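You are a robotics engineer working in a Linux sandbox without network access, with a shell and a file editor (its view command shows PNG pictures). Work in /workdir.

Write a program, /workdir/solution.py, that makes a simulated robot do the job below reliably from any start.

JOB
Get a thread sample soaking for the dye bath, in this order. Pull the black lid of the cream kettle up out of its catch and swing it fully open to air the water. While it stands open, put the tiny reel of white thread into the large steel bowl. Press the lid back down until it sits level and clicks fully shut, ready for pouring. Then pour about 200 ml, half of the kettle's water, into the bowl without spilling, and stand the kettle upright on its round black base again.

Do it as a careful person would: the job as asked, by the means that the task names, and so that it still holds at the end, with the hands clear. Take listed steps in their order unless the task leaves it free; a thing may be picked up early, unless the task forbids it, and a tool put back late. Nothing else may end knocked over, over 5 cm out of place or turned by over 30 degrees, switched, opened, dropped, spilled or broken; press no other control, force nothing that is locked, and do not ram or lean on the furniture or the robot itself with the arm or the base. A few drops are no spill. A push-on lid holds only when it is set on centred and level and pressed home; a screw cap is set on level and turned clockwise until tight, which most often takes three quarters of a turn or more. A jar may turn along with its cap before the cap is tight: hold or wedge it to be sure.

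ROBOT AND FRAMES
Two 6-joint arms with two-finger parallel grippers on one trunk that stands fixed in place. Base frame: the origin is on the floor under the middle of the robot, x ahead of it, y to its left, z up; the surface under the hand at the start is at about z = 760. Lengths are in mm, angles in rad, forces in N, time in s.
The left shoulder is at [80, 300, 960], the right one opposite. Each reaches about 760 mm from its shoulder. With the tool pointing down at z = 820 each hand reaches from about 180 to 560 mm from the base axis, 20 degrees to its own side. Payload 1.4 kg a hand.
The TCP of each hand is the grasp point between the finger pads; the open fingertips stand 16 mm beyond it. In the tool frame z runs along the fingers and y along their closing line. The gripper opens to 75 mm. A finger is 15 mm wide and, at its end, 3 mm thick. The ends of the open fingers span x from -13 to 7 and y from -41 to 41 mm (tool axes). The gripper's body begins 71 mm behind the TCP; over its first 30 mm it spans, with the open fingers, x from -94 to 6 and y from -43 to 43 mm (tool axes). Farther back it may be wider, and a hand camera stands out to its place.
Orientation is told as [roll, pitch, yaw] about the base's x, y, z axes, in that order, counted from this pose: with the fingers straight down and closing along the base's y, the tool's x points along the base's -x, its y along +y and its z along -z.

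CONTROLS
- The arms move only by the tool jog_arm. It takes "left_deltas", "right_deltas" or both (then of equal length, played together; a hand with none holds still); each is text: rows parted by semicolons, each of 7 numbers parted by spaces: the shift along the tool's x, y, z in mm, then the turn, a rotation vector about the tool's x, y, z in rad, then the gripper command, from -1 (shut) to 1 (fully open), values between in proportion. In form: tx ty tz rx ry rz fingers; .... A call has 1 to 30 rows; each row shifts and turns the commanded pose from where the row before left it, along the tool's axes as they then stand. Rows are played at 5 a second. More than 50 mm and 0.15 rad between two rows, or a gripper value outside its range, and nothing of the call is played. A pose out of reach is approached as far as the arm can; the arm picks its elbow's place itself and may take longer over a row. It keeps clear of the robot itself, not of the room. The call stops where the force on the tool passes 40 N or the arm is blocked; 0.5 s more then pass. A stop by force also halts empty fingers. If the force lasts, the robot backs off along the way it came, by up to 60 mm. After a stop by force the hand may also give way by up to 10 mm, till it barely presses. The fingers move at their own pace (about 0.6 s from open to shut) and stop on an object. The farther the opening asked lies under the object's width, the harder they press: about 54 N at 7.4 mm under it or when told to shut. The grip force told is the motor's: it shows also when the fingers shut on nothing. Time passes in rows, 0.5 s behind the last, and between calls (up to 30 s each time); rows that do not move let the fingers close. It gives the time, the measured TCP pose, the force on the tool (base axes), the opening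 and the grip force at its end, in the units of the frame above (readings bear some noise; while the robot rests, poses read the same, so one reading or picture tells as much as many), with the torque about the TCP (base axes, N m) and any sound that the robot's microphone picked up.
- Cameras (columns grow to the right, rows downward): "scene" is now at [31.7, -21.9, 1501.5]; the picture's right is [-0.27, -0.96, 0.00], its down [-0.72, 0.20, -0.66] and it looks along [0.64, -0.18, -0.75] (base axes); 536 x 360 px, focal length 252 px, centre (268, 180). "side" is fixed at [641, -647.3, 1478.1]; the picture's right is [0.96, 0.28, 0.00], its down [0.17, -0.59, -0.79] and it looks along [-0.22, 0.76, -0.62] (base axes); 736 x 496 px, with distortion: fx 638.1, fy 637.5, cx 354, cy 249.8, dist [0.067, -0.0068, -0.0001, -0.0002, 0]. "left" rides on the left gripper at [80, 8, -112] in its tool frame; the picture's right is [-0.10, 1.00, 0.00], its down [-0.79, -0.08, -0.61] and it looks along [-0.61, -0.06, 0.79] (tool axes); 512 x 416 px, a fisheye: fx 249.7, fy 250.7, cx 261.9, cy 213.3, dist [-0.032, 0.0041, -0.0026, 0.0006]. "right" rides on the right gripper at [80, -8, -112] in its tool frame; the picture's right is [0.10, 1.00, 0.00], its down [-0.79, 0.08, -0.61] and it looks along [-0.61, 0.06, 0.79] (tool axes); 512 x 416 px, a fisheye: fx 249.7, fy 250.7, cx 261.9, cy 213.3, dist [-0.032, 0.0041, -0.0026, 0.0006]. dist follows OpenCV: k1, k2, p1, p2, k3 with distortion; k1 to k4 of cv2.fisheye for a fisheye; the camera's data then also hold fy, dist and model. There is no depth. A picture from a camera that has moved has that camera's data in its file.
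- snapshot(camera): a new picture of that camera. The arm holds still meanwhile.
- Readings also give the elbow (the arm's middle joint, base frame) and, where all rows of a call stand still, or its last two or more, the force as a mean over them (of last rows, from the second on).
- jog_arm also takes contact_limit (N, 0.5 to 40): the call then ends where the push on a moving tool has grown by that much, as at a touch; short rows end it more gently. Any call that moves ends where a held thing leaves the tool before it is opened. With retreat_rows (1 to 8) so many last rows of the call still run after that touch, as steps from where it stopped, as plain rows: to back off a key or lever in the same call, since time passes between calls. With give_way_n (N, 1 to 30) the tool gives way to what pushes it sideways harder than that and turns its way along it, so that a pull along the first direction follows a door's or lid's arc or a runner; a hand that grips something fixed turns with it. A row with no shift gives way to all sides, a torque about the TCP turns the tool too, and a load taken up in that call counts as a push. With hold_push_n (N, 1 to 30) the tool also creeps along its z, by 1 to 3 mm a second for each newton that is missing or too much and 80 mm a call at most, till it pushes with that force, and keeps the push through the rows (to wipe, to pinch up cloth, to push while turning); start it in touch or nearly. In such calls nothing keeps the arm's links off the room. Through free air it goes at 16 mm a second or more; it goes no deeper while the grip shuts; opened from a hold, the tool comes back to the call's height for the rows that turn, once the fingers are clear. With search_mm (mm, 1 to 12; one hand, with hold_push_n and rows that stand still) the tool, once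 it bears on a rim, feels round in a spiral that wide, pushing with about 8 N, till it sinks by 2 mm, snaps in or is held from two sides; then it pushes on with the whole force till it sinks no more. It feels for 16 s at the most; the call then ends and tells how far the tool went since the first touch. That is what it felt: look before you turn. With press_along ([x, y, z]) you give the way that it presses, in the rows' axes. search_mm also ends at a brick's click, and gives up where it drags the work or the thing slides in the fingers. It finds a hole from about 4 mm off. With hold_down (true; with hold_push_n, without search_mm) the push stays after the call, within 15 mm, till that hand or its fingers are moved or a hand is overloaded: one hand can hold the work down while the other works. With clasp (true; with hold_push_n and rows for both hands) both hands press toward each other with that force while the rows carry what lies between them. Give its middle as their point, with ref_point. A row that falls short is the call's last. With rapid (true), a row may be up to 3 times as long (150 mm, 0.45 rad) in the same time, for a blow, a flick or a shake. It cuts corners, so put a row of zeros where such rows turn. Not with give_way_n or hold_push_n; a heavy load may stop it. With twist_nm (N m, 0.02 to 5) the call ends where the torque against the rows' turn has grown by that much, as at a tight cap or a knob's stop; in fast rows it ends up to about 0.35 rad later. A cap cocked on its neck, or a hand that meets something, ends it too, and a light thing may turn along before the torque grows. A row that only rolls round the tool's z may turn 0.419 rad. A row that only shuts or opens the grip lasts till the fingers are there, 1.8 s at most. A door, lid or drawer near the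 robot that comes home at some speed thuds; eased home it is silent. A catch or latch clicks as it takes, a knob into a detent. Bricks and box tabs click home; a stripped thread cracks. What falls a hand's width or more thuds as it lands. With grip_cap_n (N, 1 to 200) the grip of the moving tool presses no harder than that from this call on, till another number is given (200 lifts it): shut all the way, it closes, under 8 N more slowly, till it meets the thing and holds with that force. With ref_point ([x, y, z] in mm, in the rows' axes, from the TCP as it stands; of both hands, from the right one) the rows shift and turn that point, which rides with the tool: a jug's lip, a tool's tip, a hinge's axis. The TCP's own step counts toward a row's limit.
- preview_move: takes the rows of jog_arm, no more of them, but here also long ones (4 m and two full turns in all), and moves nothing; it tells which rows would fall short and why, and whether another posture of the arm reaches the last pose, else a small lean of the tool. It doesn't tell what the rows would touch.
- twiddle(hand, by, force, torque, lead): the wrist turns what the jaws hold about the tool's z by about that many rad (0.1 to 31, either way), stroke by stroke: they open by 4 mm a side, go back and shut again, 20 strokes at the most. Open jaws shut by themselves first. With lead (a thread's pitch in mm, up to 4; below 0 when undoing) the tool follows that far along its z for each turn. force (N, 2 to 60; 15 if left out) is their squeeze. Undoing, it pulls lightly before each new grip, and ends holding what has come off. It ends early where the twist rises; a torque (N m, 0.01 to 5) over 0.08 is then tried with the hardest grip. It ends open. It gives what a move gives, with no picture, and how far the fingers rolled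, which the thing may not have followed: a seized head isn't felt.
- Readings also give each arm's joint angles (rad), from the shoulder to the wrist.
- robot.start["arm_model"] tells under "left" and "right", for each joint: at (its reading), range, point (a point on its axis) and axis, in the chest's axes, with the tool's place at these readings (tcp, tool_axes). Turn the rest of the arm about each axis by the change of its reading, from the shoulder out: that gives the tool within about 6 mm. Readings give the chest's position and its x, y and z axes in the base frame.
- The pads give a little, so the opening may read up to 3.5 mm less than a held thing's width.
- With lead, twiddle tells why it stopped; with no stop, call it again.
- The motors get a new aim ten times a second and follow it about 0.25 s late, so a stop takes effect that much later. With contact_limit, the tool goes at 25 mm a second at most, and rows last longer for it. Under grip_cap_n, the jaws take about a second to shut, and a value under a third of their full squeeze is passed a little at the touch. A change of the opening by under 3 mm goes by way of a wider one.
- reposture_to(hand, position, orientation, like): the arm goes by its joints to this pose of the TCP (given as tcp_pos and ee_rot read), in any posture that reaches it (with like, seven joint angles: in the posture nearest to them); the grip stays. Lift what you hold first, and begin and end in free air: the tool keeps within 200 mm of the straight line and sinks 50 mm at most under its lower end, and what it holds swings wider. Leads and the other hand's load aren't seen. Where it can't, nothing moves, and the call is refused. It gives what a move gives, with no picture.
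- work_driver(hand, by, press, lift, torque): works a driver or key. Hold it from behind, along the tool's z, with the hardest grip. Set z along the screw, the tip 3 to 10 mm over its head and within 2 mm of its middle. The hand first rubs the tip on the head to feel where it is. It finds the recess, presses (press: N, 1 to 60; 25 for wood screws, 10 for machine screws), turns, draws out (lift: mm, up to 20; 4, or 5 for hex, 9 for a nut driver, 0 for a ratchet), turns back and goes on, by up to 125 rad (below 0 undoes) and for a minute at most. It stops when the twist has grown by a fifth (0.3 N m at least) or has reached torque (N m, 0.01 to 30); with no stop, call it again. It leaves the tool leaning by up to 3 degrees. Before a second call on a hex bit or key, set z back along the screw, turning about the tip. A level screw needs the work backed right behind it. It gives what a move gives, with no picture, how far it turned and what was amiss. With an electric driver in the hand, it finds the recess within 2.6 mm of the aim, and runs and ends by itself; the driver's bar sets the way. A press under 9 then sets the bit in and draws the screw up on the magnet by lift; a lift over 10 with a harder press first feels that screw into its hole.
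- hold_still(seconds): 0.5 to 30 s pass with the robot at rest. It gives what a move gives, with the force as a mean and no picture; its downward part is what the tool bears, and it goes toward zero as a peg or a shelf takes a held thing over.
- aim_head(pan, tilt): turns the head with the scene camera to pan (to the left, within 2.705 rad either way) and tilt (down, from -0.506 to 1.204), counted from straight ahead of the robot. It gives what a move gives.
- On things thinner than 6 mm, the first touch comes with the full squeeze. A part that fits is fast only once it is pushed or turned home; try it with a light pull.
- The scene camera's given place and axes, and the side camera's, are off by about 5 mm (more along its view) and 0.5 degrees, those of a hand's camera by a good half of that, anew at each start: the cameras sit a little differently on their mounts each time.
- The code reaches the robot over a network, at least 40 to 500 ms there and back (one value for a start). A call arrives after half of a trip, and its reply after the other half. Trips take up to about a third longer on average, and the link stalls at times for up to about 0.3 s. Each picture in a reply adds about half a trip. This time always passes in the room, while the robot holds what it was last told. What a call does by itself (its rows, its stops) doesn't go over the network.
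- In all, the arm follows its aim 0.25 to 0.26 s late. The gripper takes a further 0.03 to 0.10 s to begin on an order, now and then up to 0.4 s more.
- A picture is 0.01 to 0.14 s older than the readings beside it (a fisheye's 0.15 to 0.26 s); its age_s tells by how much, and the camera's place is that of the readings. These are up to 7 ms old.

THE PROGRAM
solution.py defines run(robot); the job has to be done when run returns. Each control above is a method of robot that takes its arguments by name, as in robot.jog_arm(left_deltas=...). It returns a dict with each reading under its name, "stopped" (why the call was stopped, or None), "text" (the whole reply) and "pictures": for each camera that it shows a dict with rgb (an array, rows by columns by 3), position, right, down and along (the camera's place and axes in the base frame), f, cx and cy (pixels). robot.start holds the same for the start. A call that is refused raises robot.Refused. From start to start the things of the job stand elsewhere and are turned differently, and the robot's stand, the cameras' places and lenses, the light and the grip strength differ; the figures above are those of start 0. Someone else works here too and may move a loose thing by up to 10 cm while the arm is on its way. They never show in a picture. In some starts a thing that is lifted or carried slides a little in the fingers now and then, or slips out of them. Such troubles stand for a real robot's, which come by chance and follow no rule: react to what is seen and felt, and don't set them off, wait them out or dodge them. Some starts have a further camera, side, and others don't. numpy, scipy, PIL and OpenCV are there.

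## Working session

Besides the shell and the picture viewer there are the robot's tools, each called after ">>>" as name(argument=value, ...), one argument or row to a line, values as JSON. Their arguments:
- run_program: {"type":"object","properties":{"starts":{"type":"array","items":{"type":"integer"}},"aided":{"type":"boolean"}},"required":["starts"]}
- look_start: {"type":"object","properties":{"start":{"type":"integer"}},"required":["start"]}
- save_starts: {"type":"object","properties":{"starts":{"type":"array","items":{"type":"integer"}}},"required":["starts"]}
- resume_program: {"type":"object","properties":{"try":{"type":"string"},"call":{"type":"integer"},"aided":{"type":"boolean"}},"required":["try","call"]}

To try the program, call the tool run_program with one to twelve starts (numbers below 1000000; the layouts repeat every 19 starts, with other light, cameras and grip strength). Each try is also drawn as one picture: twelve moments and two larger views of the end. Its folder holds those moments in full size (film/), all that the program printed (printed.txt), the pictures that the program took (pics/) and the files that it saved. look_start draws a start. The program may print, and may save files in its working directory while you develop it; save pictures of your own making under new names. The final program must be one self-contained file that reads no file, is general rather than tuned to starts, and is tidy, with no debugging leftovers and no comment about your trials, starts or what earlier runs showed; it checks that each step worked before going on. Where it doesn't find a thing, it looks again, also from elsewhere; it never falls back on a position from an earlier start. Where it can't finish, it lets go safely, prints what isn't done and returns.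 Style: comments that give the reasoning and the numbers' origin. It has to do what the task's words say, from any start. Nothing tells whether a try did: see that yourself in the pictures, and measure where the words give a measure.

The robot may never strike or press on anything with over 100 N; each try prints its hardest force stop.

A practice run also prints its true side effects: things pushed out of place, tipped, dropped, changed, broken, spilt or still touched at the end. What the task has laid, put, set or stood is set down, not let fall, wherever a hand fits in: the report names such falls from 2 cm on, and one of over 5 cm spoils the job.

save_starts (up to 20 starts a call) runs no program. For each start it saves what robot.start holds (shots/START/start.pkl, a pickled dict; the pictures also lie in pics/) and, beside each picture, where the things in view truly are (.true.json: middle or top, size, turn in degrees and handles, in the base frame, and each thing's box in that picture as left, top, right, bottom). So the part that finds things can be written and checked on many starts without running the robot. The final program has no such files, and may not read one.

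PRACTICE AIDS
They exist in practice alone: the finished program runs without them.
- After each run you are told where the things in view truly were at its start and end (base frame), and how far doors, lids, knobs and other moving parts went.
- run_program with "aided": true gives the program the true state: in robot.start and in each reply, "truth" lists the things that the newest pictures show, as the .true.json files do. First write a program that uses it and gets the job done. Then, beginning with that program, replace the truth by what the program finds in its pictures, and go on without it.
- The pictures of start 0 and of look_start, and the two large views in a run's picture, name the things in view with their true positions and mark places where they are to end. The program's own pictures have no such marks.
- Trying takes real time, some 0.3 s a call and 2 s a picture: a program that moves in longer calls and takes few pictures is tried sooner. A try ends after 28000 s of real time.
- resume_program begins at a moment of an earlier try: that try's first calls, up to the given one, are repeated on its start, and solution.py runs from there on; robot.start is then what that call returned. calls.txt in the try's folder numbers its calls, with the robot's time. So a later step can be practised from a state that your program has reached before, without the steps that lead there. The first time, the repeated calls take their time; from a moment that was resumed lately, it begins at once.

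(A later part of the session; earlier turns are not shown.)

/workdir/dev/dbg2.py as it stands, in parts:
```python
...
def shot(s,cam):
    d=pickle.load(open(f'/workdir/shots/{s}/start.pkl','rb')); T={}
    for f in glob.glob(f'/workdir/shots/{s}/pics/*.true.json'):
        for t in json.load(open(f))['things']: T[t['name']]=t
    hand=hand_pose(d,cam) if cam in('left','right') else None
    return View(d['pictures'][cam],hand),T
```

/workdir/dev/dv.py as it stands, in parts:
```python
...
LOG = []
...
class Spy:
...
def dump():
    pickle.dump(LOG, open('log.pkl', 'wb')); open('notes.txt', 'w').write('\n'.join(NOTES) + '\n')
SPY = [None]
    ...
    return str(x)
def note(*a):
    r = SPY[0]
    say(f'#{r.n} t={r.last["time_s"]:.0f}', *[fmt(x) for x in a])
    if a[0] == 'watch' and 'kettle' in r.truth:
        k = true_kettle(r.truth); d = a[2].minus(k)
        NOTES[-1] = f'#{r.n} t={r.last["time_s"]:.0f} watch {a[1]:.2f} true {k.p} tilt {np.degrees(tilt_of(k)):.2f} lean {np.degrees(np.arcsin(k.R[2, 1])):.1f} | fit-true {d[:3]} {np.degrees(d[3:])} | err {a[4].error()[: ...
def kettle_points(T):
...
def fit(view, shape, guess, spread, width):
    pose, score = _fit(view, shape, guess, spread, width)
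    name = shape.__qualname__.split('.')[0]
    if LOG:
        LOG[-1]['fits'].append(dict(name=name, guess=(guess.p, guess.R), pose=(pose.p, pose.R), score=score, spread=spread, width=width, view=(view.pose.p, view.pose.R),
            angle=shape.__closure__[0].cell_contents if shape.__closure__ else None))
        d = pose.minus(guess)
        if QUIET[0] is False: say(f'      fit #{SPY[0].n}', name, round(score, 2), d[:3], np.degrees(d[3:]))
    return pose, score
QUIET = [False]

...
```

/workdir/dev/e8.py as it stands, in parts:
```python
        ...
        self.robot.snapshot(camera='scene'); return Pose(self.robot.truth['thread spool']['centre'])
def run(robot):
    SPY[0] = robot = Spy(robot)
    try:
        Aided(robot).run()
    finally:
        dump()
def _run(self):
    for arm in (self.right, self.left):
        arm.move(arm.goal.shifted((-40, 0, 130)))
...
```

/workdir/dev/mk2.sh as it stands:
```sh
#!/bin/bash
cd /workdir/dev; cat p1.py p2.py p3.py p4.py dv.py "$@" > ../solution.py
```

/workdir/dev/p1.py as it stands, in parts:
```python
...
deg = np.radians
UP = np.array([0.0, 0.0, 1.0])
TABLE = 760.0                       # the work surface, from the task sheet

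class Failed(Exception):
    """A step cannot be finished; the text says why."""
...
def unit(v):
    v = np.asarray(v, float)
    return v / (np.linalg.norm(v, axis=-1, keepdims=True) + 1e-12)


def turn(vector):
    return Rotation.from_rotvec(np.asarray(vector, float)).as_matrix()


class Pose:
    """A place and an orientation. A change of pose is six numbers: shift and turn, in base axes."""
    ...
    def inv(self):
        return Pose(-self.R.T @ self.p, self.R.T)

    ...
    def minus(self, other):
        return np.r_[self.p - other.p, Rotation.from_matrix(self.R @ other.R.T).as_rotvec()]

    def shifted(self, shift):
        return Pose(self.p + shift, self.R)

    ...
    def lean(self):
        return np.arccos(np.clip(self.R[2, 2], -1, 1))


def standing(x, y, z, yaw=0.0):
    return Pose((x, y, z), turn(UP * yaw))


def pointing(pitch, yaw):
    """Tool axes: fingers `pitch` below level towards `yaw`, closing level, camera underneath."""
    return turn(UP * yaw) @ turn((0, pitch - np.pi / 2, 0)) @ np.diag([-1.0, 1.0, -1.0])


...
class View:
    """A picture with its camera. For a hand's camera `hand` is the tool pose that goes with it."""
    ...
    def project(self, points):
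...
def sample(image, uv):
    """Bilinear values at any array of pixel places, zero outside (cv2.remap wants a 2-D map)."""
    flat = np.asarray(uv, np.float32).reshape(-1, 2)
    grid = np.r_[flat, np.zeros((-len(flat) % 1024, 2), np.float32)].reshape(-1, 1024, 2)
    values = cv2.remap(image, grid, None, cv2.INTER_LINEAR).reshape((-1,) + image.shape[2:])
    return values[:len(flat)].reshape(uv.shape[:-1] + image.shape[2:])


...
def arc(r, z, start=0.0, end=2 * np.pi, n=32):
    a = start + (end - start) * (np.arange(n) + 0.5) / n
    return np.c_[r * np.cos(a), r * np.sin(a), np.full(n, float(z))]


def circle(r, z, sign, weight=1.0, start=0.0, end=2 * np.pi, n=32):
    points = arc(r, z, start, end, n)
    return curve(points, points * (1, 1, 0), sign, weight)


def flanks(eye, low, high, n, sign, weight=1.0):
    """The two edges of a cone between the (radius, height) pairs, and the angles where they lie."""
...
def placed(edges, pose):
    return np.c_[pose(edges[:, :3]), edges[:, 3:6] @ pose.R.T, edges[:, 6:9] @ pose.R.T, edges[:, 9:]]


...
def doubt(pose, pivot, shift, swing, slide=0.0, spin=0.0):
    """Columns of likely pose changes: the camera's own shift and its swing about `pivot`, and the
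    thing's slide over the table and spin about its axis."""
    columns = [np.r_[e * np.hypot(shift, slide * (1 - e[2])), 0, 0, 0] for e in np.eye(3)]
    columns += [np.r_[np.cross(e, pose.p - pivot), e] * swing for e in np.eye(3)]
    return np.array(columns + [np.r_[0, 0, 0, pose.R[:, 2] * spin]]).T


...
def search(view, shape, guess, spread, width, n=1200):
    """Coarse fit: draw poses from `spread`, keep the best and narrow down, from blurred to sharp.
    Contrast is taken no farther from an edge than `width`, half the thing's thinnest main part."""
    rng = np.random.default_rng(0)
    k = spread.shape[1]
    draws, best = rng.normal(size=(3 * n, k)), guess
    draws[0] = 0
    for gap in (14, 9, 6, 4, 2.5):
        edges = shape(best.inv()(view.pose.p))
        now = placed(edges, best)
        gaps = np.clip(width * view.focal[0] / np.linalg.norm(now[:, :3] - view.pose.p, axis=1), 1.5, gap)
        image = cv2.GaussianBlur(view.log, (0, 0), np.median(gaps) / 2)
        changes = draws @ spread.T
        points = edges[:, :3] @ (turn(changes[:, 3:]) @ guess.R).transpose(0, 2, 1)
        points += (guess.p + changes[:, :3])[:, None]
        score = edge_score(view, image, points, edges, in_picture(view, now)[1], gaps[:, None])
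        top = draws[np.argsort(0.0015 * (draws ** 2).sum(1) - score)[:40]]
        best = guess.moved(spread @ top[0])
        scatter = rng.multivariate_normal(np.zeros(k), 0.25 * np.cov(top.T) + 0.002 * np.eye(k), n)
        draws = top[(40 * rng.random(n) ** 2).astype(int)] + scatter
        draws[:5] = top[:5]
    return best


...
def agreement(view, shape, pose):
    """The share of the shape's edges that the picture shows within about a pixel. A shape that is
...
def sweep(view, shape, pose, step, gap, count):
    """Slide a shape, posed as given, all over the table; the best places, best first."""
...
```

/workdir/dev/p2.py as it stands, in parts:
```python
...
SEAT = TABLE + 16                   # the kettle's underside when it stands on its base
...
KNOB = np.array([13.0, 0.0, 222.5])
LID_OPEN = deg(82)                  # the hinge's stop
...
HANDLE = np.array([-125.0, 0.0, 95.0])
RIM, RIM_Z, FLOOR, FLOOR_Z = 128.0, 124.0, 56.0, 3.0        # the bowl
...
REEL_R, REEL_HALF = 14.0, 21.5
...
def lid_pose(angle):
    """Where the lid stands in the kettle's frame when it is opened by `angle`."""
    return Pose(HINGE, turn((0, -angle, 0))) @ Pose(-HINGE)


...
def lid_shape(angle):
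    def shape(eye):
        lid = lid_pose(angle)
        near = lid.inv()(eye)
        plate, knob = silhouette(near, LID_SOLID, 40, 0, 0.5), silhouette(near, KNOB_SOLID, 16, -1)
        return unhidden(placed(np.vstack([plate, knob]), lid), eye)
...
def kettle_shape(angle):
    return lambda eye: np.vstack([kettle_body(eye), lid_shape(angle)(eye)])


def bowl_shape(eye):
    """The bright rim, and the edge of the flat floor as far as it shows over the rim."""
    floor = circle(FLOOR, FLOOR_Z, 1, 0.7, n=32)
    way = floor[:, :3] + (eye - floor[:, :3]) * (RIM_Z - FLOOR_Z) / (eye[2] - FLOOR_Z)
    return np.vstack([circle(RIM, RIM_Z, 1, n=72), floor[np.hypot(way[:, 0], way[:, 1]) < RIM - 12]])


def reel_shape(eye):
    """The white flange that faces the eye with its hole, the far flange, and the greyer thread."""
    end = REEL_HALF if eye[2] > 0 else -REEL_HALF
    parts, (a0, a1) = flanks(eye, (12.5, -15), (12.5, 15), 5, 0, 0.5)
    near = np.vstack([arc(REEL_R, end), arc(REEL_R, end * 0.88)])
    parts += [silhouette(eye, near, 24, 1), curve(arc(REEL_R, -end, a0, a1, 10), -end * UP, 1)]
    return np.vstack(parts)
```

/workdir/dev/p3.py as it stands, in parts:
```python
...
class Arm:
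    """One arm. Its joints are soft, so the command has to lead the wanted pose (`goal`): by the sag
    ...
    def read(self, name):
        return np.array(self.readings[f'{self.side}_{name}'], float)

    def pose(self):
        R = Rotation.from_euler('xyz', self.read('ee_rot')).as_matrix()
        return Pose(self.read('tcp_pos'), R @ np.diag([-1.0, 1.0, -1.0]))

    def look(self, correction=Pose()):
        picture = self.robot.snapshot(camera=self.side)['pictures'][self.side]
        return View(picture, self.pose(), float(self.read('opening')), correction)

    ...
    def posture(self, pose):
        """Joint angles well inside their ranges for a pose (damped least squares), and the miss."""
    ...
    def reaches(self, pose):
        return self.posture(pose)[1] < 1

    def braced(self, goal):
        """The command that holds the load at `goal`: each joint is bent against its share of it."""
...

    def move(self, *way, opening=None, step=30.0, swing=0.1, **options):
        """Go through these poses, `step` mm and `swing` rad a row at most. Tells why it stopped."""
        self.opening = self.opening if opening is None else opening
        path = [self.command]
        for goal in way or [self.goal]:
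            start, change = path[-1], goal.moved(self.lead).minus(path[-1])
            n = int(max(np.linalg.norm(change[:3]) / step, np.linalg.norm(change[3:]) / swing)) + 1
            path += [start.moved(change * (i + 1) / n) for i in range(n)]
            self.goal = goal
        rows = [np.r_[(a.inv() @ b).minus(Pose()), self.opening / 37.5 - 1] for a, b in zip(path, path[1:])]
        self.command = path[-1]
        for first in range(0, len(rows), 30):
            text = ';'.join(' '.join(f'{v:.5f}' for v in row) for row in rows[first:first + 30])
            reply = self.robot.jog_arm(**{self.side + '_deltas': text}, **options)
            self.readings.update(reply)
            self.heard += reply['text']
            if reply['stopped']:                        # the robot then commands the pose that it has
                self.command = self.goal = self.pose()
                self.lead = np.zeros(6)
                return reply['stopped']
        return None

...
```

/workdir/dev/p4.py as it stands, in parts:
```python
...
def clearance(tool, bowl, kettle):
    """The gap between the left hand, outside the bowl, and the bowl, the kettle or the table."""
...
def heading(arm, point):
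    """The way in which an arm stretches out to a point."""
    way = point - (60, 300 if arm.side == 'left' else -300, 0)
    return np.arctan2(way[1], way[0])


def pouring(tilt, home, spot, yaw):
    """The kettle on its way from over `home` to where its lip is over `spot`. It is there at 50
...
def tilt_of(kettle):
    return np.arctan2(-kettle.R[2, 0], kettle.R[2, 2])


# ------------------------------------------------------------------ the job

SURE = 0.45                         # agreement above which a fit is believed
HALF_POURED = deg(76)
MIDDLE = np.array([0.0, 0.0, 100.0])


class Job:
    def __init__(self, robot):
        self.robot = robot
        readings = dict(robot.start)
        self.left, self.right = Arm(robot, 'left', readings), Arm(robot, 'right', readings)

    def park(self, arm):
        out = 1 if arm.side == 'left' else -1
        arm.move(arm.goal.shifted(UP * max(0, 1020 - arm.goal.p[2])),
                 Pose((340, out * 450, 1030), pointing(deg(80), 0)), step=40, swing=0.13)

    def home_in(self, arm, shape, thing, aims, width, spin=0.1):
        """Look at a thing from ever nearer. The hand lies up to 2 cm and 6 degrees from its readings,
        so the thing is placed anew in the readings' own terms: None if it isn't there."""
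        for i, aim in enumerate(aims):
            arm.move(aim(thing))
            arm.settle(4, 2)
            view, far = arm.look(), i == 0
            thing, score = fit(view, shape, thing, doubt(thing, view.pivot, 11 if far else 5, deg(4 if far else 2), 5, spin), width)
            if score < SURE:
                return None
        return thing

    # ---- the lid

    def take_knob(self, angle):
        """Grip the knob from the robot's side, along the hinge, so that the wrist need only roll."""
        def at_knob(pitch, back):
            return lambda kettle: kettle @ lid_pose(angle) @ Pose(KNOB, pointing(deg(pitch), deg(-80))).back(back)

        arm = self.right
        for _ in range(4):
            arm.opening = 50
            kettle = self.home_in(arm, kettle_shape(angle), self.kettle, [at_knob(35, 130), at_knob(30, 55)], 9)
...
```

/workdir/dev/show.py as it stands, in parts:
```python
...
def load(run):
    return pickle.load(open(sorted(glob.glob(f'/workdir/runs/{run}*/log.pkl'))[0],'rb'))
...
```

View /tmp/a.png

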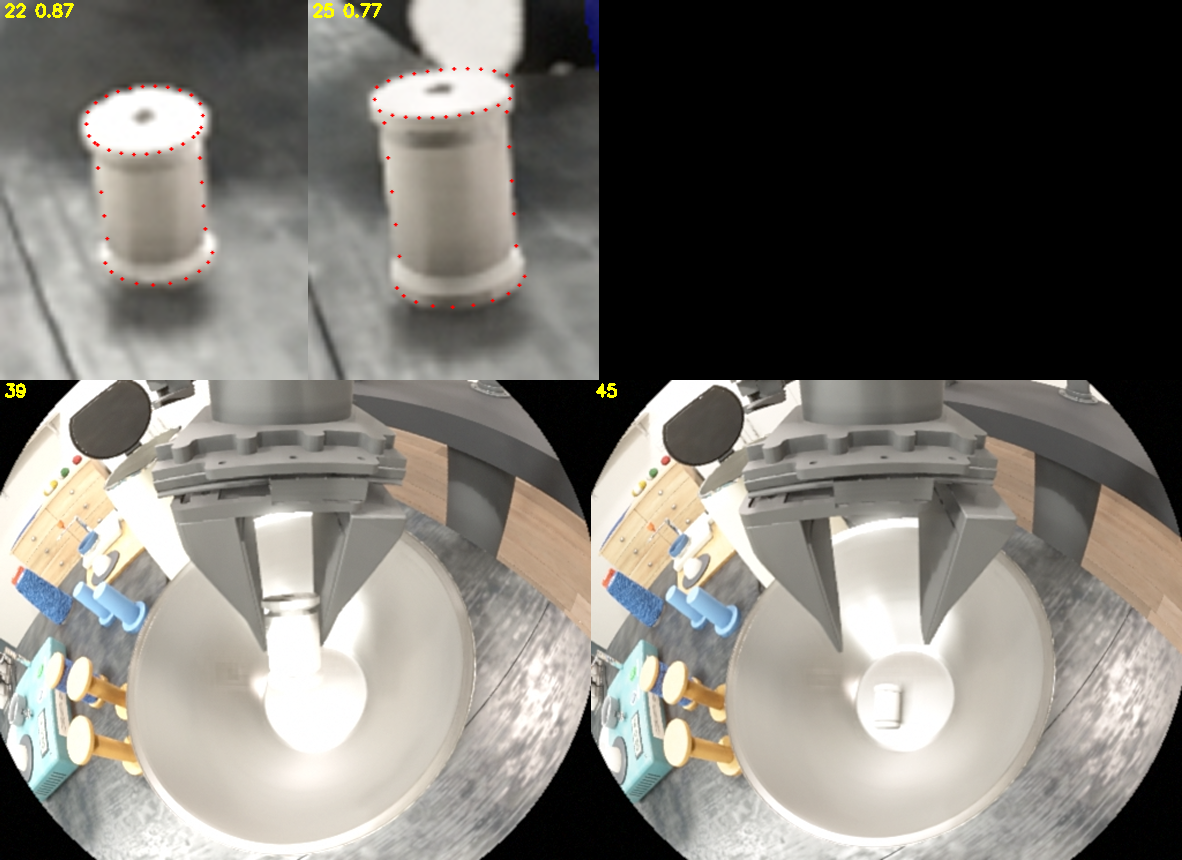

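```bash
cd /workdir/dev; python3 - <<'EOF'
s=open('p1.py').read()
s=s.replace("""    thing's slide over the table and spin about its axis.\"\"\"""","""    thing's slide and spin on the table.\"\"\"""").replace("pose.R[:, 2] * spin","UP * spin")
open('p1.py','w').write(s)

s=open('p2.py').read()
s=s.replace('''def bowl_shape(eye):''','''def base_shape(eye):
    """The empty base, a dish: the far side of its rim, outside and in, and the dark near side."""
    _, (a0, a1) = flanks(eye, (89, 0), (89, 20), 2, 0)
    return np.vstack([circle(86.2, 28.3, 0, 1, a1, a0 + 2 * np.pi, 20), circle(89.1, 24.4, 1, 1, a0, a1, 20),
                      circle(79, 21, -1, 1, a1 + 0.2, a0 + 2 * np.pi - 0.2, 16), circle(87.4, 4.5, -1, 1, a0, a1, 20)])


def bowl_shape(eye):''')
s=s.replace('"""The white flange that faces the eye with its hole, the far flange, and the greyer thread."""','"""The white flange that faces the eye, the far flange, and the greyer thread between them."""')
s+='''

def reel_on_steel(eye):
    """On the bowl's bright floor the reel may be the darker of the two."""
    return reel_shape(eye) * (np.arange(11) != 9)


# ------------------------------------------------------------------ finding them

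# Agreement of a right fit is 0.7 to 0.9. Near a good guess a wrong one stays under 0.35; the best
# of a whole table full of clutter can reach 0.6.
SURE, SURE_ANYWHERE = 0.45, 0.65


def best(fits):
    return max(fits, key=lambda found: found[1])


def locate(view, shape, z):
    """A round thing that stands anywhere on the table."""
    return best(fit(view, shape, pose, doubt(pose, view.pivot, 4, 0.01, 8), 9)
                for pose in sweep(view, shape, standing(0, 0, z), 10, 3, 3))


def locate_kettle(view):
    """First the cone, then the way that handle and gauge are turned."""
    cone = locate(view, kettle_round, SEAT)[0]
    turned = [cone @ standing(0, 0, 0, yaw) for yaw in deg(np.arange(0, 360, 6))]
    guess = max(turned, key=lambda pose: agreement(view, kettle_body, pose))
    return fit(view, kettle_body, guess, doubt(guess, view.pivot, 3, 0.005, 3, 0.08), 9)


def lid_angle(view, kettle):
    angles = deg(np.arange(0.0, 90.0))
    return angles[np.argmax([agreement(view, lid_shape(angle), kettle) for angle in angles])]


def white_spots(view, bowl, kettle):
    """Where the reel may be, likeliest first. On a map of the table, 3 mm a cell, it is solid white
    over 9 mm with less white all round; the glare of the lamps is streaky and wears away."""
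    places = np.stack(np.meshgrid(np.arange(200, 720, 3.0), np.arange(-300, 560, 3.0), [TABLE + 30]), -1)[:, :, 0]
    free = view.free.copy()
    for solid in (bowl(np.vstack([arc(RIM, RIM_Z), arc(FLOOR, 0)])), kettle(np.vstack([arc(78, 0), arc(60, 200)]))):
        cv2.fillConvexPoly(free, cv2.convexHull(view.project(solid).astype(np.int32)), 0)
    uv = view.project(places)
    white = sample(view.rgb.min(2), uv)
    core = cv2.GaussianBlur(cv2.erode(white, np.ones((3, 3), np.uint8)), (0, 0), 1)
    soft = cv2.GaussianBlur(np.where(sample(view.free, uv) > 0.5, white, 160).astype(np.float32), (0, 0), 1.5)
    ring = np.sort([np.roll(soft, step, (0, 1)) for step in arc(15, 0, n=12)[:, :2].round().astype(int)], 0)[-3]
    score, spots = (core - 0.75 * ring) * sample(free, uv), []
    for _ in range(3):
        spots.append(places[np.unravel_index(score.argmax(), score.shape)])
        score[np.linalg.norm(places - spots[-1], axis=-1) < 50] = -np.inf
    return spots


def locate_reel(view, shape, floor, slide):
    """The reel near a point of the surface under it: standing, or lying one of four ways."""
    poses = [Pose(floor + UP * REEL_HALF)]
    poses += [Pose(floor + UP * REEL_R, turn(UP * yaw) @ turn((0, np.pi / 2, 0))) for yaw in deg([0, 45, 90, 135])]
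    return best(fit(view, shape, pose, doubt(pose, view.pivot, 9, deg(1.5), slide, 0.25), 5) for pose in poses)
'''
open('p2.py','w').write(s)

s=open('p3.py').read()
a=s.index('    def move(self'); 
s=s[:a]+'''    def note(self, reply):
        """Keep the readings of a reply. After a stop the robot commands the pose that it has."""
        self.readings.update(reply)
        self.heard += reply['text']
        if reply['stopped']:
            self.command = self.goal = self.pose()
            self.lead = np.zeros(6)
            raise Failed(reply['stopped'])

    def move(self, *way, opening=None, step=30.0, swing=0.1):
        """Go through these poses, `step` mm and `swing` rad a row at most."""
        self.opening = self.opening if opening is None else opening
        path = [self.command]
        for goal in way or [self.goal]:
            start, change = path[-1], goal.moved(self.lead).minus(path[-1])
            n = int(max(np.linalg.norm(change[:3]) / step, np.linalg.norm(change[3:]) / swing)) + 1
            path += [start.moved(change * (i + 1) / n) for i in range(n)]
            self.goal = goal
        rows = [np.r_[(a.inv() @ b).minus(Pose()), self.opening / 37.5 - 1] for a, b in zip(path, path[1:])]
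        self.command = path[-1]
        for first in range(0, len(rows), 30):
            text = ';'.join(' '.join(f'{v:.5f}' for v in row) for row in rows[first:first + 30])
            self.note(self.robot.jog_arm(**{self.side + '_deltas': text}))

    def bear(self, goal):
        """Move with a heavy load. The hand then hangs 10 cm and more under its command, which jog_arm
        takes for a blocked arm, so this goes by the joints, in the posture that the arm has."""
        command = self.braced(goal).moved(self.lead)
        angles, miss = self.posture(command)
        if miss > 15:
            raise Failed('the load cannot be carried that far')
        euler = Rotation.from_matrix(command.R @ TOOL_DOWN).as_euler('xyz')
        self.note(self.robot.reposture_to(hand=self.side, position=command.p.tolist(),
                                          orientation=euler.tolist(), like=angles.tolist()))
        self.command, self.goal = command, goal

    def error(self):
        return self.goal.minus(self.pose())

    def settle(self, mm=1.5, tries=4):
        """In free air: work off what friction and sag leave of the way to the goal."""
        for _ in range(tries):
            error = self.error()
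            if np.linalg.norm(error[:3]) < mm and np.linalg.norm(error[3:]) < deg(mm):
                break
            self.lead += 0.8 * error
            self.move()

    def grip(self, thinnest, thickest):
        """Shut the fingers on something of this width; the hand stays where that pulls it."""
        self.move(opening=0)
        self.goal = self.pose()
        if not thinnest <= self.read('opening') <= thickest:
            raise Failed(f"the fingers shut to {self.read('opening'):.0f} mm, which is not the right thing")

    def holds(self):
        return self.opening == 0 and self.read('opening') > 12
'''
s=s.replace("R @ np.diag([-1.0, 1.0, -1.0]))","R @ TOOL_DOWN)").replace("def note(","def take_in(").replace("self.note(","self.take_in(")
s=s.replace("""        self.take_in(self.robot.reposture_to(hand=self.side, position=command.p.tolist(),
                                          orientation""","""        self.take_in(self.robot.reposture_to(hand=self.side, position=command.p.tolist(),
                                             orientation""")
open('p3.py','w').write(s)
s=open('p1.py').read()
s=s.replace("@ np.diag([-1.0, 1.0, -1.0])","@ TOOL_DOWN").replace("TABLE = 760.0  ","TOOL_DOWN = np.diag([-1.0, 1.0, -1.0])      # the tool's axes at roll, pitch and yaw zero\nTABLE = 760.0          ")
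s=s.replace("""    draws, best = rng.normal(size=(3 * n, k)), guess""","""    draws, pose = rng.normal(size=(3 * n, k)), guess""").replace("edges = shape(best.inv()(view.pose.p))\n        now = placed(edges, best)","edges = shape(pose.inv()(view.pose.p))\n        now = placed(edges, pose)").replace("best = guess.moved(spread @ top[0])","pose = guess.moved(spread @ top[0])").replace("    return best\n","    return pose\n")
open('p1.py','w').write(s)

s=open('p4.py').read()
s=s[:s.index('# ------------------------------------------------------------------ the job')]+'''# ------------------------------------------------------------------ the job

MIDDLE = np.array([0.0, 0.0, 100.0])
FULL, HALF = 12.6, 10.6             # the kettle's weight (N) with 400 and 200 ml, from the arm's sag
BALANCE = np.array([-16.0, 0.0, 65.0])
FIRST_DROP, HALF_POURED = deg(76), deg(83.3)


class Job:
    def __init__(self, robot):
        self.robot = robot
        readings = dict(robot.start)
        self.left, self.right = Arm(robot, 'left', readings), Arm(robot, 'right', readings)
        self.lid, self.poured = 0.0, False
        self.kettle = self.bowl = None              # where they stand
        self.reel_hold = self.reel_taken = None     # the held reel in the tool frame; where the hand took it
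        self.level = self.hold = self.free_lead = None

    def park(self, arm):
        """Up over everything, then out to the side, where the arm hides nothing from the head."""
        aside = Pose((340, 450 if arm.side == 'left' else -450, 1030), pointing(deg(80), 0))
        if np.linalg.norm(arm.goal.p - aside.p) > 1:
            arm.move(arm.goal.shifted(UP * max(0, 1020 - arm.goal.p[2])), aside, step=40, swing=0.13)

    def views(self):
        """Pictures of the table: from the head, turned three ways, and then from the left hand."""
        for pan, tilt in ((0.05, 0.9), (-0.3, 0.75), (0.35, 0.75)):
            self.robot.aim_head(pan=pan, tilt=tilt)
            yield View(self.robot.snapshot(camera='scene')['pictures']['scene'])
        self.left.move(Pose((300, 150, 1120), pointing(deg(55), deg(-15))))
        view = self.left.look()
        self.park(self.left)
        yield view

    def survey(self):
        """Find the kettle and the bowl afresh, since they may have been moved; gives the picture."""
        for view in self.views():
            (kettle, one), (bowl, other) = locate_kettle(view), locate(view, bowl_shape, TABLE)
            note('survey', one, other, kettle, bowl)
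            if min(one, other) > SURE_ANYWHERE:
                if kettle.lean() > deg(15):
                    raise Failed('the kettle does not stand upright')
                self.kettle = standing(*kettle(MIDDLE)[:2], SEAT, kettle.yaw())
                self.bowl = standing(*bowl(UP * RIM_Z)[:2], TABLE)
                return view
        raise Failed('the kettle or the bowl is not to be seen')

    def look_from(self, arm, tool, shape, thing, width, first=False):
        """Look at a thing from near by. The hand lies up to 2 cm and 6 degrees from its readings, so
        the thing is placed anew in the readings' own terms, each time from nearer."""
        arm.move(tool, step=30, swing=0.12)
        arm.settle(4, 2)
        view = arm.look()
        thing, score = fit(view, shape, thing, doubt(thing, view.pivot, 11 if first else 5, deg(4 if first else 2), 5, 0.1), width)
        if score < SURE:
            raise Failed('the thing is not where it was')
        return thing, view

    # ---- the lid

    def at_knob(self, kettle, pitch, back):
        """The knob is gripped from the robot's side, along the hinge, so that the wrist need only roll."""
        return kettle @ lid_pose(self.lid) @ Pose(KNOB, pointing(deg(pitch), deg(-80))).back(back)

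    def take_knob(self):
        arm = self.right
        self.survey()
        arm.opening = 50
        kettle, view = self.look_from(arm, self.at_knob(self.kettle, 35, 130), kettle_body, self.kettle, 9, True)
        self.lid = lid_angle(view, kettle)
        note('lid', np.degrees(self.lid))
        kettle, _ = self.look_from(arm, self.at_knob(kettle, 30, 55), kettle_shape(self.lid), kettle, 9)
        arm.move(self.at_knob(kettle, 30, 3), step=12)
        arm.settle()
        arm.grip(17, 26)                            # the knob is 23 mm wide
        return kettle

    def swing_lid(self, kettle, end):
        hold = (kettle @ lid_pose(self.lid)).inv() @ self.right.goal
        self.right.move(*[kettle @ lid_pose(angle) @ hold for angle in np.linspace(self.lid, end, 25)[1:]])
        self.lid = np.clip(end, 0, LID_OPEN)

    def leave_knob(self, kettle):
        """Let go, draw back and measure how far the lid stands open."""
        arm = self.right
        arm.move(opening=50)
        arm.move(arm.goal.back(110), step=15)
        kettle, view = self.look_from(arm, arm.goal, kettle_body, kettle, 9)
        self.lid = lid_angle(view, kettle)
        note('lid', np.degrees(self.lid))

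    def open_lid(self):
        kettle = self.take_knob()
        self.swing_lid(kettle, LID_OPEN + deg(4))   # the wrist trails by some 3 degrees
        self.leave_knob(kettle)
        if self.lid < LID_OPEN - deg(6):
            raise Failed('the lid is not fully open')

    def shut_lid(self):
        arm = self.right
        kettle = self.take_knob()
        if self.lid < deg(15):                      # a lid that is down already is lifted, to hear it catch
            self.swing_lid(kettle, deg(25))
        arm.heard = ''
        self.swing_lid(kettle, deg(-1))
        for _ in range(12):                         # the arm is soft: each step presses about 1 N harder
            arm.move(arm.goal.shifted(-5 * UP))
            if 'click' in arm.heard:
                break
        note('click', 'click' in arm.heard, _)
        arm.move(arm.pose())
        self.leave_knob(kettle)
        if 'click' not in arm.heard or self.lid > deg(4):
            raise Failed('the lid has not clicked shut')

    # ---- the reel

    def find_reel(self):
        """Hold the left camera over the white spots that the head sees, and then over the rest of the
        table's front, until one has the reel's shape."""
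        arm = self.left
        for place in white_spots(self.survey(), self.bowl, self.kettle) + [(400, y) for y in (330, 130, -50)]:
            over = np.array([np.clip(place[0] - 60, 280, 400), np.clip(place[1], -50, 450), 1030])
            arm.move(Pose(over, pointing(deg(80), heading(arm, over) / 2)), opening=75, step=40, swing=0.13)
            view = arm.look()
            for spot in white_spots(view, self.bowl, self.kettle):
                reel, score = locate_reel(view, reel_shape, np.r_[spot[:2], TABLE], 6)
                note('reel?', spot, score, reel)
                if score > SURE_ANYWHERE:
                    return reel
        return None

    def reel_grasp(self, reel):
        """The steepest way down to the reel that keeps the hand off the bowl and the kettle. A lying
        reel is gripped across or along its hole, and so high that the fingertips clear the table."""
        arm, axis = self.left, reel.R[:, 2]
        ahead, upright = heading(arm, reel.p), abs(axis[2]) > 0.7
        first = 0 if upright else np.arctan2(axis[1], axis[0]) - ahead
        swings = (first + deg(np.arange(0, 360, 30 if upright else 90)) + np.pi) % (2 * np.pi) - np.pi
        choices = []
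        for pitch in (80, 65, 50):
            for swing in swings:
                tool = Pose(reel.p + UP * (10 if upright else 5), pointing(deg(pitch), ahead + swing))
                gap = min(clearance(tool.back(back), self.bowl, self.kettle) for back in (0, 40, 80, 130))
                choices.append((min(gap, 30) + pitch / 10 - 3 * abs(swing) - 8 * abs(tool.R[:, 1] @ axis), tool))
        for _, tool in sorted(choices, key=lambda choice: -choice[0]):
            if arm.reaches(tool) and arm.reaches(tool.back(140)):
                return tool
        raise Failed('the reel is out of reach')

    def take_reel(self, reel):
        arm, tool = self.left, self.reel_grasp(reel)
        offset = tool.p - reel.p
        arm.move(Pose(np.r_[tool.back(140).p[:2], 1020], tool.R), opening=50 + 22 * abs(tool.R[:, 1] @ reel.R[:, 2]))
        for back in (140, 55):
            reel, _ = self.look_from(arm, Pose(reel.p + offset, tool.R).back(back), reel_shape, reel, 5)
        arm.move(Pose(reel.p + offset, tool.R), step=12)
        arm.settle()
        arm.grip(20, 46)                            # 25 mm over the thread, 43 mm long
        self.reel_hold, self.reel_taken = arm.goal.inv() @ reel, arm.goal
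        arm.move(arm.goal.back(80), step=15)
        arm.move(Pose(np.r_[arm.goal.p[:2], 1000], tool.R))

    def lower_reel(self):
        """The gripper only fits down to the bowl's floor when it is rolled so that its body and its
        camera lie across the arm, and the reel goes a little beyond and beside the floor's middle."""
        arm, hold = self.left, self.reel_hold
        ahead, half = turn(UP * heading(arm, self.bowl.p)), arm.read('opening') / 2 + 3
        tips = [(x, y, 16) for x in (-13, 7) for y in (-half, half)]
        lowest = np.vstack([hold(arc(REEL_R, -REEL_HALF)), hold(arc(REEL_R, REEL_HALF)), tips]) - hold.p
        over = ahead @ (-40, 0, 130)
        for pitch in range(72, 45, -2):
            R = ahead @ pointing(deg(pitch), 0) @ turn(UP * deg(100))
            spot = ahead @ (np.interp(pitch, (60, 72), (40, 28)), 27, FLOOR_Z + 1 - (lowest @ R[2]).min()) - R @ hold.p
            if all(arm.reaches(Pose(self.bowl.p + spot + over * part, R)) for part in (0, 1.5)):
                break
        else:
            raise Failed('the bowl is out of reach')
        note('place pitch', pitch)
        bowl = self.bowl
        for part in (1.5, 1.0):
            bowl, _ = self.look_from(arm, Pose(bowl.p + spot + over * part, R), bowl_shape, bowl, 9, part > 1)
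        down = Pose(bowl.p + spot, R)
        arm.move(down.shifted(over * 0.1), step=15)
        arm.settle(2, 2)
        arm.move(down, step=6)
        note('down', arm)
        if not arm.holds() or np.linalg.norm(arm.error()[:3]) > 15:
            raise Failed('the reel has not come down on the floor of the bowl')
        arm.move(opening=2 * half + 12)
        arm.move(down.shifted(over * 1.2), step=15)
        bowl, view = self.look_from(arm, arm.goal, bowl_shape, bowl, 9)
        note('in bowl', *locate_reel(view, reel_on_steel, bowl(UP * FLOOR_Z), 20))

    def put_reel(self):
        if self.left.holds():
            self.survey()
        else:
            reel = self.find_reel()
            if reel is None:
                raise Failed('the reel is not to be seen')
            self.take_reel(reel)
        self.lower_reel()

    # ---- the pour

    def post_watcher(self):
        """Stand the left hand's camera where it sees the kettle from the side all the way, and level
        its pictures by the kettle and the bowl, which stand at known heights."""
        arm = self.left
        place = np.r_[self.bowl.p[:2] + (-240, 10), 1025]
        way = 0.55 * self.kettle.p + 0.45 * self.bowl.p - place
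        arm.opening = 75
        post = Pose(place, pointing(deg(19), np.arctan2(way[1], way[0]) + deg(5)))
        kettle, view = self.look_from(arm, post, kettle_shape(0), self.kettle, 9, True)
        bowl, score = fit(view, bowl_shape, self.bowl, doubt(self.bowl, view.pivot, 11, deg(4), 5), 9)
        if score < SURE:
            raise Failed('the bowl is not where it was')
        rim, span = bowl(UP * RIM_Z), bowl(UP * RIM_Z) - kettle(MIDDLE)
        up = unit(kettle.R[:, 2] + bowl.R[:, 2])
        up = unit(up + span * (TABLE + RIM_Z - SEAT - MIDDLE[2] - up @ span) / (span @ span))
        self.level = Pose(self.bowl(UP * RIM_Z), turn(np.cross(up, UP))) @ Pose(-rim)
        note('levelled', (self.level @ kettle), (self.level @ bowl))
        self.kettle = (self.level @ kettle).upright(MIDDLE)

    def watch(self):
        """Where the held kettle truly is, and with that how it now hangs in the hand."""
        view, guess = self.left.look(self.level), self.right.pose() @ self.hold
        spread = np.c_[doubt(guess, guess(HANDLE), 4, deg(2.5)), doubt(guess, guess(MIDDLE), 2, deg(1))]
        for wide in (1, 4):                         # it may have slid in the fingers
            kettle, score = fit(view, kettle_shape(0), guess, spread * wide, 9)
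            if score > 0.6:
                break
        note('watch', score, kettle, np.degrees(tilt_of(kettle)), self.right)
        if score < SURE:
            raise Failed('the kettle is not to be seen in the hand')
        self.hold = self.right.pose().inv() @ kettle
        return kettle, view

    def carry(self, kettle):
        arm = self.right
        arm.lead += 0.7 * arm.error()
        arm.bear(kettle @ self.hold.inv())
        return self.watch()

    def follow(self, view, shape, thing):
        """A thing on the table in the watcher's picture: where it was, unless it has been moved."""
        for slide in (4, 50):
            found, score = fit(view, shape, thing, doubt(thing, view.pivot, 1, 0.003, slide), 7)
            if score > SURE_ANYWHERE:
                moved = np.linalg.norm((found.p - thing.p)[:2]) > 6
                if moved: note('MOVED', thing, found)
                return Pose(np.r_[found.p[:2], thing.p[2]], thing.R) if moved else thing
        note('not followed', score)
        return None

    def take_kettle(self):
        """Grip the upright of the handle from the side, one finger inside it: so the pads bear the
        kettle's leverage flat on, and the pour is a roll of the wrist."""
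        arm, grasp = self.right, Pose(HANDLE, pointing(deg(15), deg(-90)))
        arm.opening, kettle = 55, self.kettle
        for back in (120, 45):
            kettle, _ = self.look_from(arm, kettle @ grasp.back(back), kettle_shape(0), kettle, 9, back > 100)
        arm.move(kettle @ grasp.back(-10), step=10)
        arm.settle()
        arm.grip(17, 26)                            # the handle is 22 mm thick
        self.hold, self.free_lead = arm.goal.inv() @ self.kettle, arm.lead.copy()
        arm.move()
        self.watch()

    def lift_kettle(self):
        arm = self.right
        arm.balance, arm.weight = self.hold(BALANCE), HALF if self.poured else FULL
        arm.bear(arm.goal)
        for height in (30, 60):
            kettle, _ = self.carry(self.kettle.shifted(UP * height))
        if kettle.p[2] < SEAT + 30:
            raise Failed('the kettle has not come off its base')

    def plan_pour(self):
        """The way to tilt: the lip 60 mm inside the rim, drawn round towards the robot as far as needed."""
        arm = self.right
        for around in (15, 35, 55):
            for yaw in (0, 10, -10, 20):
                spot = standing(*self.bowl.p, self.kettle.yaw() + deg(yaw - around))((60 - RIM, 0, 0))
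                way = [pouring(deg(tilt), self.kettle, spot, deg(yaw)) @ self.hold.inv() for tilt in (50, 68, 84)]
                if all(arm.reaches(tool) and arm.reaches(arm.braced(tool)) for tool in way):
                    note('plan', around, yaw)
                    return lambda tilt: pouring(tilt, self.kettle, spot, deg(yaw))
        raise Failed('the bowl is out of reach of the kettle')

    def pour(self):
        arm, tilted = self.right, self.plan_pour()
        try:
            for tilt in (12, 25, 38, 50, 60, 68, 72):
                kettle, view = self.carry(tilted(deg(tilt)))
                bowl = self.follow(view, bowl_shape, self.bowl)
                if bowl is None:
                    raise Failed('the bowl is gone')
                if bowl is not self.bowl:
                    self.bowl = bowl
                    tilted = self.plan_pour()
                    self.carry(tilted(deg(tilt)))
            aim = FIRST_DROP - deg(1.5)
            for _ in range(16):
                aim = min(aim + deg(1.5), HALF_POURED)
                kettle, view = self.carry(tilted(aim))
                arm.weight = min(arm.weight, np.interp(aim, (FIRST_DROP, HALF_POURED), (FULL, HALF)))
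                if tilt_of(kettle) > HALF_POURED - deg(0.3):
                    break
            else:
                raise Failed('the kettle does not tilt far enough')
            self.robot.hold_still(seconds=8)
            self.watch()
            self.poured = True
        finally:
            if arm.holds():
                now = tilt_of(arm.pose() @ self.hold)
                for tilt in deg([76, 66, 54, 40, 25, 12, 0]):
                    if tilt < now - deg(2):
                        self.carry(tilted(tilt))

    def stand_kettle(self):
        """Lower the kettle into the dish of its base, which leaves it 5 mm of play, and hand the
        weight over. Tells whether it sits there."""
        arm = self.right
        _, view = self.carry(self.kettle.shifted(UP * 90))
        base = self.follow(view, base_shape, self.kettle.shifted(UP * (TABLE - SEAT)))
        if base is not None:
            self.kettle = base.shifted(UP * (SEAT - TABLE))
        for height in (50, 30, 18, 18, 9, 1, -3):
            kettle, _ = self.carry(self.kettle.shifted(UP * height))
            if kettle.p[2] < SEAT + 2:
                break
        arm.weight, arm.lead = 0.0, self.free_lead.copy()
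        arm.bear(arm.pose())
        off = self.watch()[0].minus(self.kettle)
        note('off', off[:3], np.degrees(off[3:]))
        return np.linalg.norm(off[:2]) < 7 and abs(off[2]) < 3.5 and np.linalg.norm(off[3:5]) < deg(2.2)

    def pour_water(self):
        self.survey()
        self.post_watcher()
        self.take_kettle()
        for _ in range(4):
            self.lift_kettle()
            if not self.poured:
                self.pour()
            if self.stand_kettle():
                return
        raise Failed('the kettle does not sit on its base')

    # ---- all of it

    def clear_hands(self):
        """After a step, done or not: the kettle down, the hands drawn back the way they came, and
        parked. A reel in the left hand stays there."""
        if self.right.weight and self.right.holds():
            self.stand_kettle()
        self.right.weight = 0.0
        for arm in (self.right, self.left):
            if arm.opening == 0 and not (arm is self.left and arm.holds()):
                arm.move(arm.pose(), opening=50)
            if arm.goal.p[2] < 1020 or arm.goal.p[0] > 420:
                arm.move(next((arm.goal.back(mm) for mm in (110, 60) if arm.reaches(arm.goal.back(mm))), arm.goal), step=15)
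            self.park(arm)

    def attempt(self, name, step):
        for _ in range(5):
            try:
                step()
                done = True
            except (Failed, self.robot.Refused) as trouble:
                print(f'{name}: {trouble}')
                note('TROUBLE', name, trouble)
                done = False
            self.clear_hands()
            if done:
                return True
        return False

    def run(self):
        for arm in (self.right, self.left):
            arm.move(arm.goal.shifted((-40, 0, 130)))
            self.park(arm)
        steps = [('open the lid', self.open_lid), ('put the reel into the bowl', self.put_reel),
                 ('shut the lid', self.shut_lid), ('pour and stand the kettle back', self.pour_water)]
        while steps and self.attempt(*steps[0]):
            steps.pop(0)
        print('not done: ' + ', '.join(name for name, _ in steps) if steps else 'done')
'''
open('p4.py','w').write(s)
s=open('dv.py').read()
s=s.replace("""op {a[4].read("opening")}'""","""op {a[4].read("opening")} lead {a[4].lead[:3]} {np.degrees(a[4].lead[3:])}'""")
s=s.replace("    name = shape.__qualname__.split('.')[0]","    name = shape.__qualname__.split('.')[0]\n    if len(LOG) and LOG[-1]['camera'] == 'scene' and score < 0.6: return pose, score")
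open('dv.py','w').write(s)
open('go.py','w').write('''
def run(robot):
    SPY[0] = robot = Spy(robot)
    try:
        Job(robot).run()
    finally:
        dump()
''')
EOF
./mk2.sh go.py; cat > t16.py <<'EOF'
exec(open('p1.py').read()+open('p2.py').read()+open('p3.py').read()+open('p4.py').read())
from dbg2 import *
import time
out=[]
for s in range(19):
    v,T=shot(s,'scene'); t=time.time()
    k,sk=locate_kettle(v); b,sb=locate(v,bowl_shape,TABLE)
    sp=white_spots(v,b,k)
    out.append(f"{s}: {sk:.2f} {sb:.2f} yaw{np.degrees(k.yaw()):.0f} {[int(np.linalg.norm(p-T['thread spool']['centre'])) for p in sp]}")
print(' | '.join(out))
EOF
python3 t16.py
```

```text
0: 0.92 0.88 yaw90 [13, 461, 278] | 1: 0.81 0.72 yaw88 [451, 486, 386] | 2: 0.90 0.88 yaw90 [14, 402, 358] | 3: 0.91 0.89 yaw90 [10, 458, 379] | 4: 0.92 0.80 yaw90 [13, 445, 325] | 5: 0.91 0.88 yaw90 [326, 9, 281] | 6: 0.80 0.87 yaw90 [11, 498, 360] | 7: 0.93 0.89 yaw89 [473, 573, 530] | 8: 0.93 0.89 yaw90 [9, 243, 312] | 9: 0.93 0.89 yaw90 [9, 413, 314] | 10: 0.89 0.87 yaw90 [400, 13, 487] | 11: 0.89 0.85 yaw90 [12, 406, 502] | 12: 0.92 0.88 yaw90 [12, 297, 391] | 13: 0.92 0.84 yaw90 [541, 401, 436] | 14: 0.93 0.89 yaw90 [15, 446, 256] | 15: 0.92 0.82 yaw90 [351, 11, 359] | 16: 0.92 0.87 yaw90 [341, 13, 403] | 17: 0.84 0.90 yaw90 [9, 215, 395] | 18: 0.91 0.85 yaw90 [338, 20, 335]
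```

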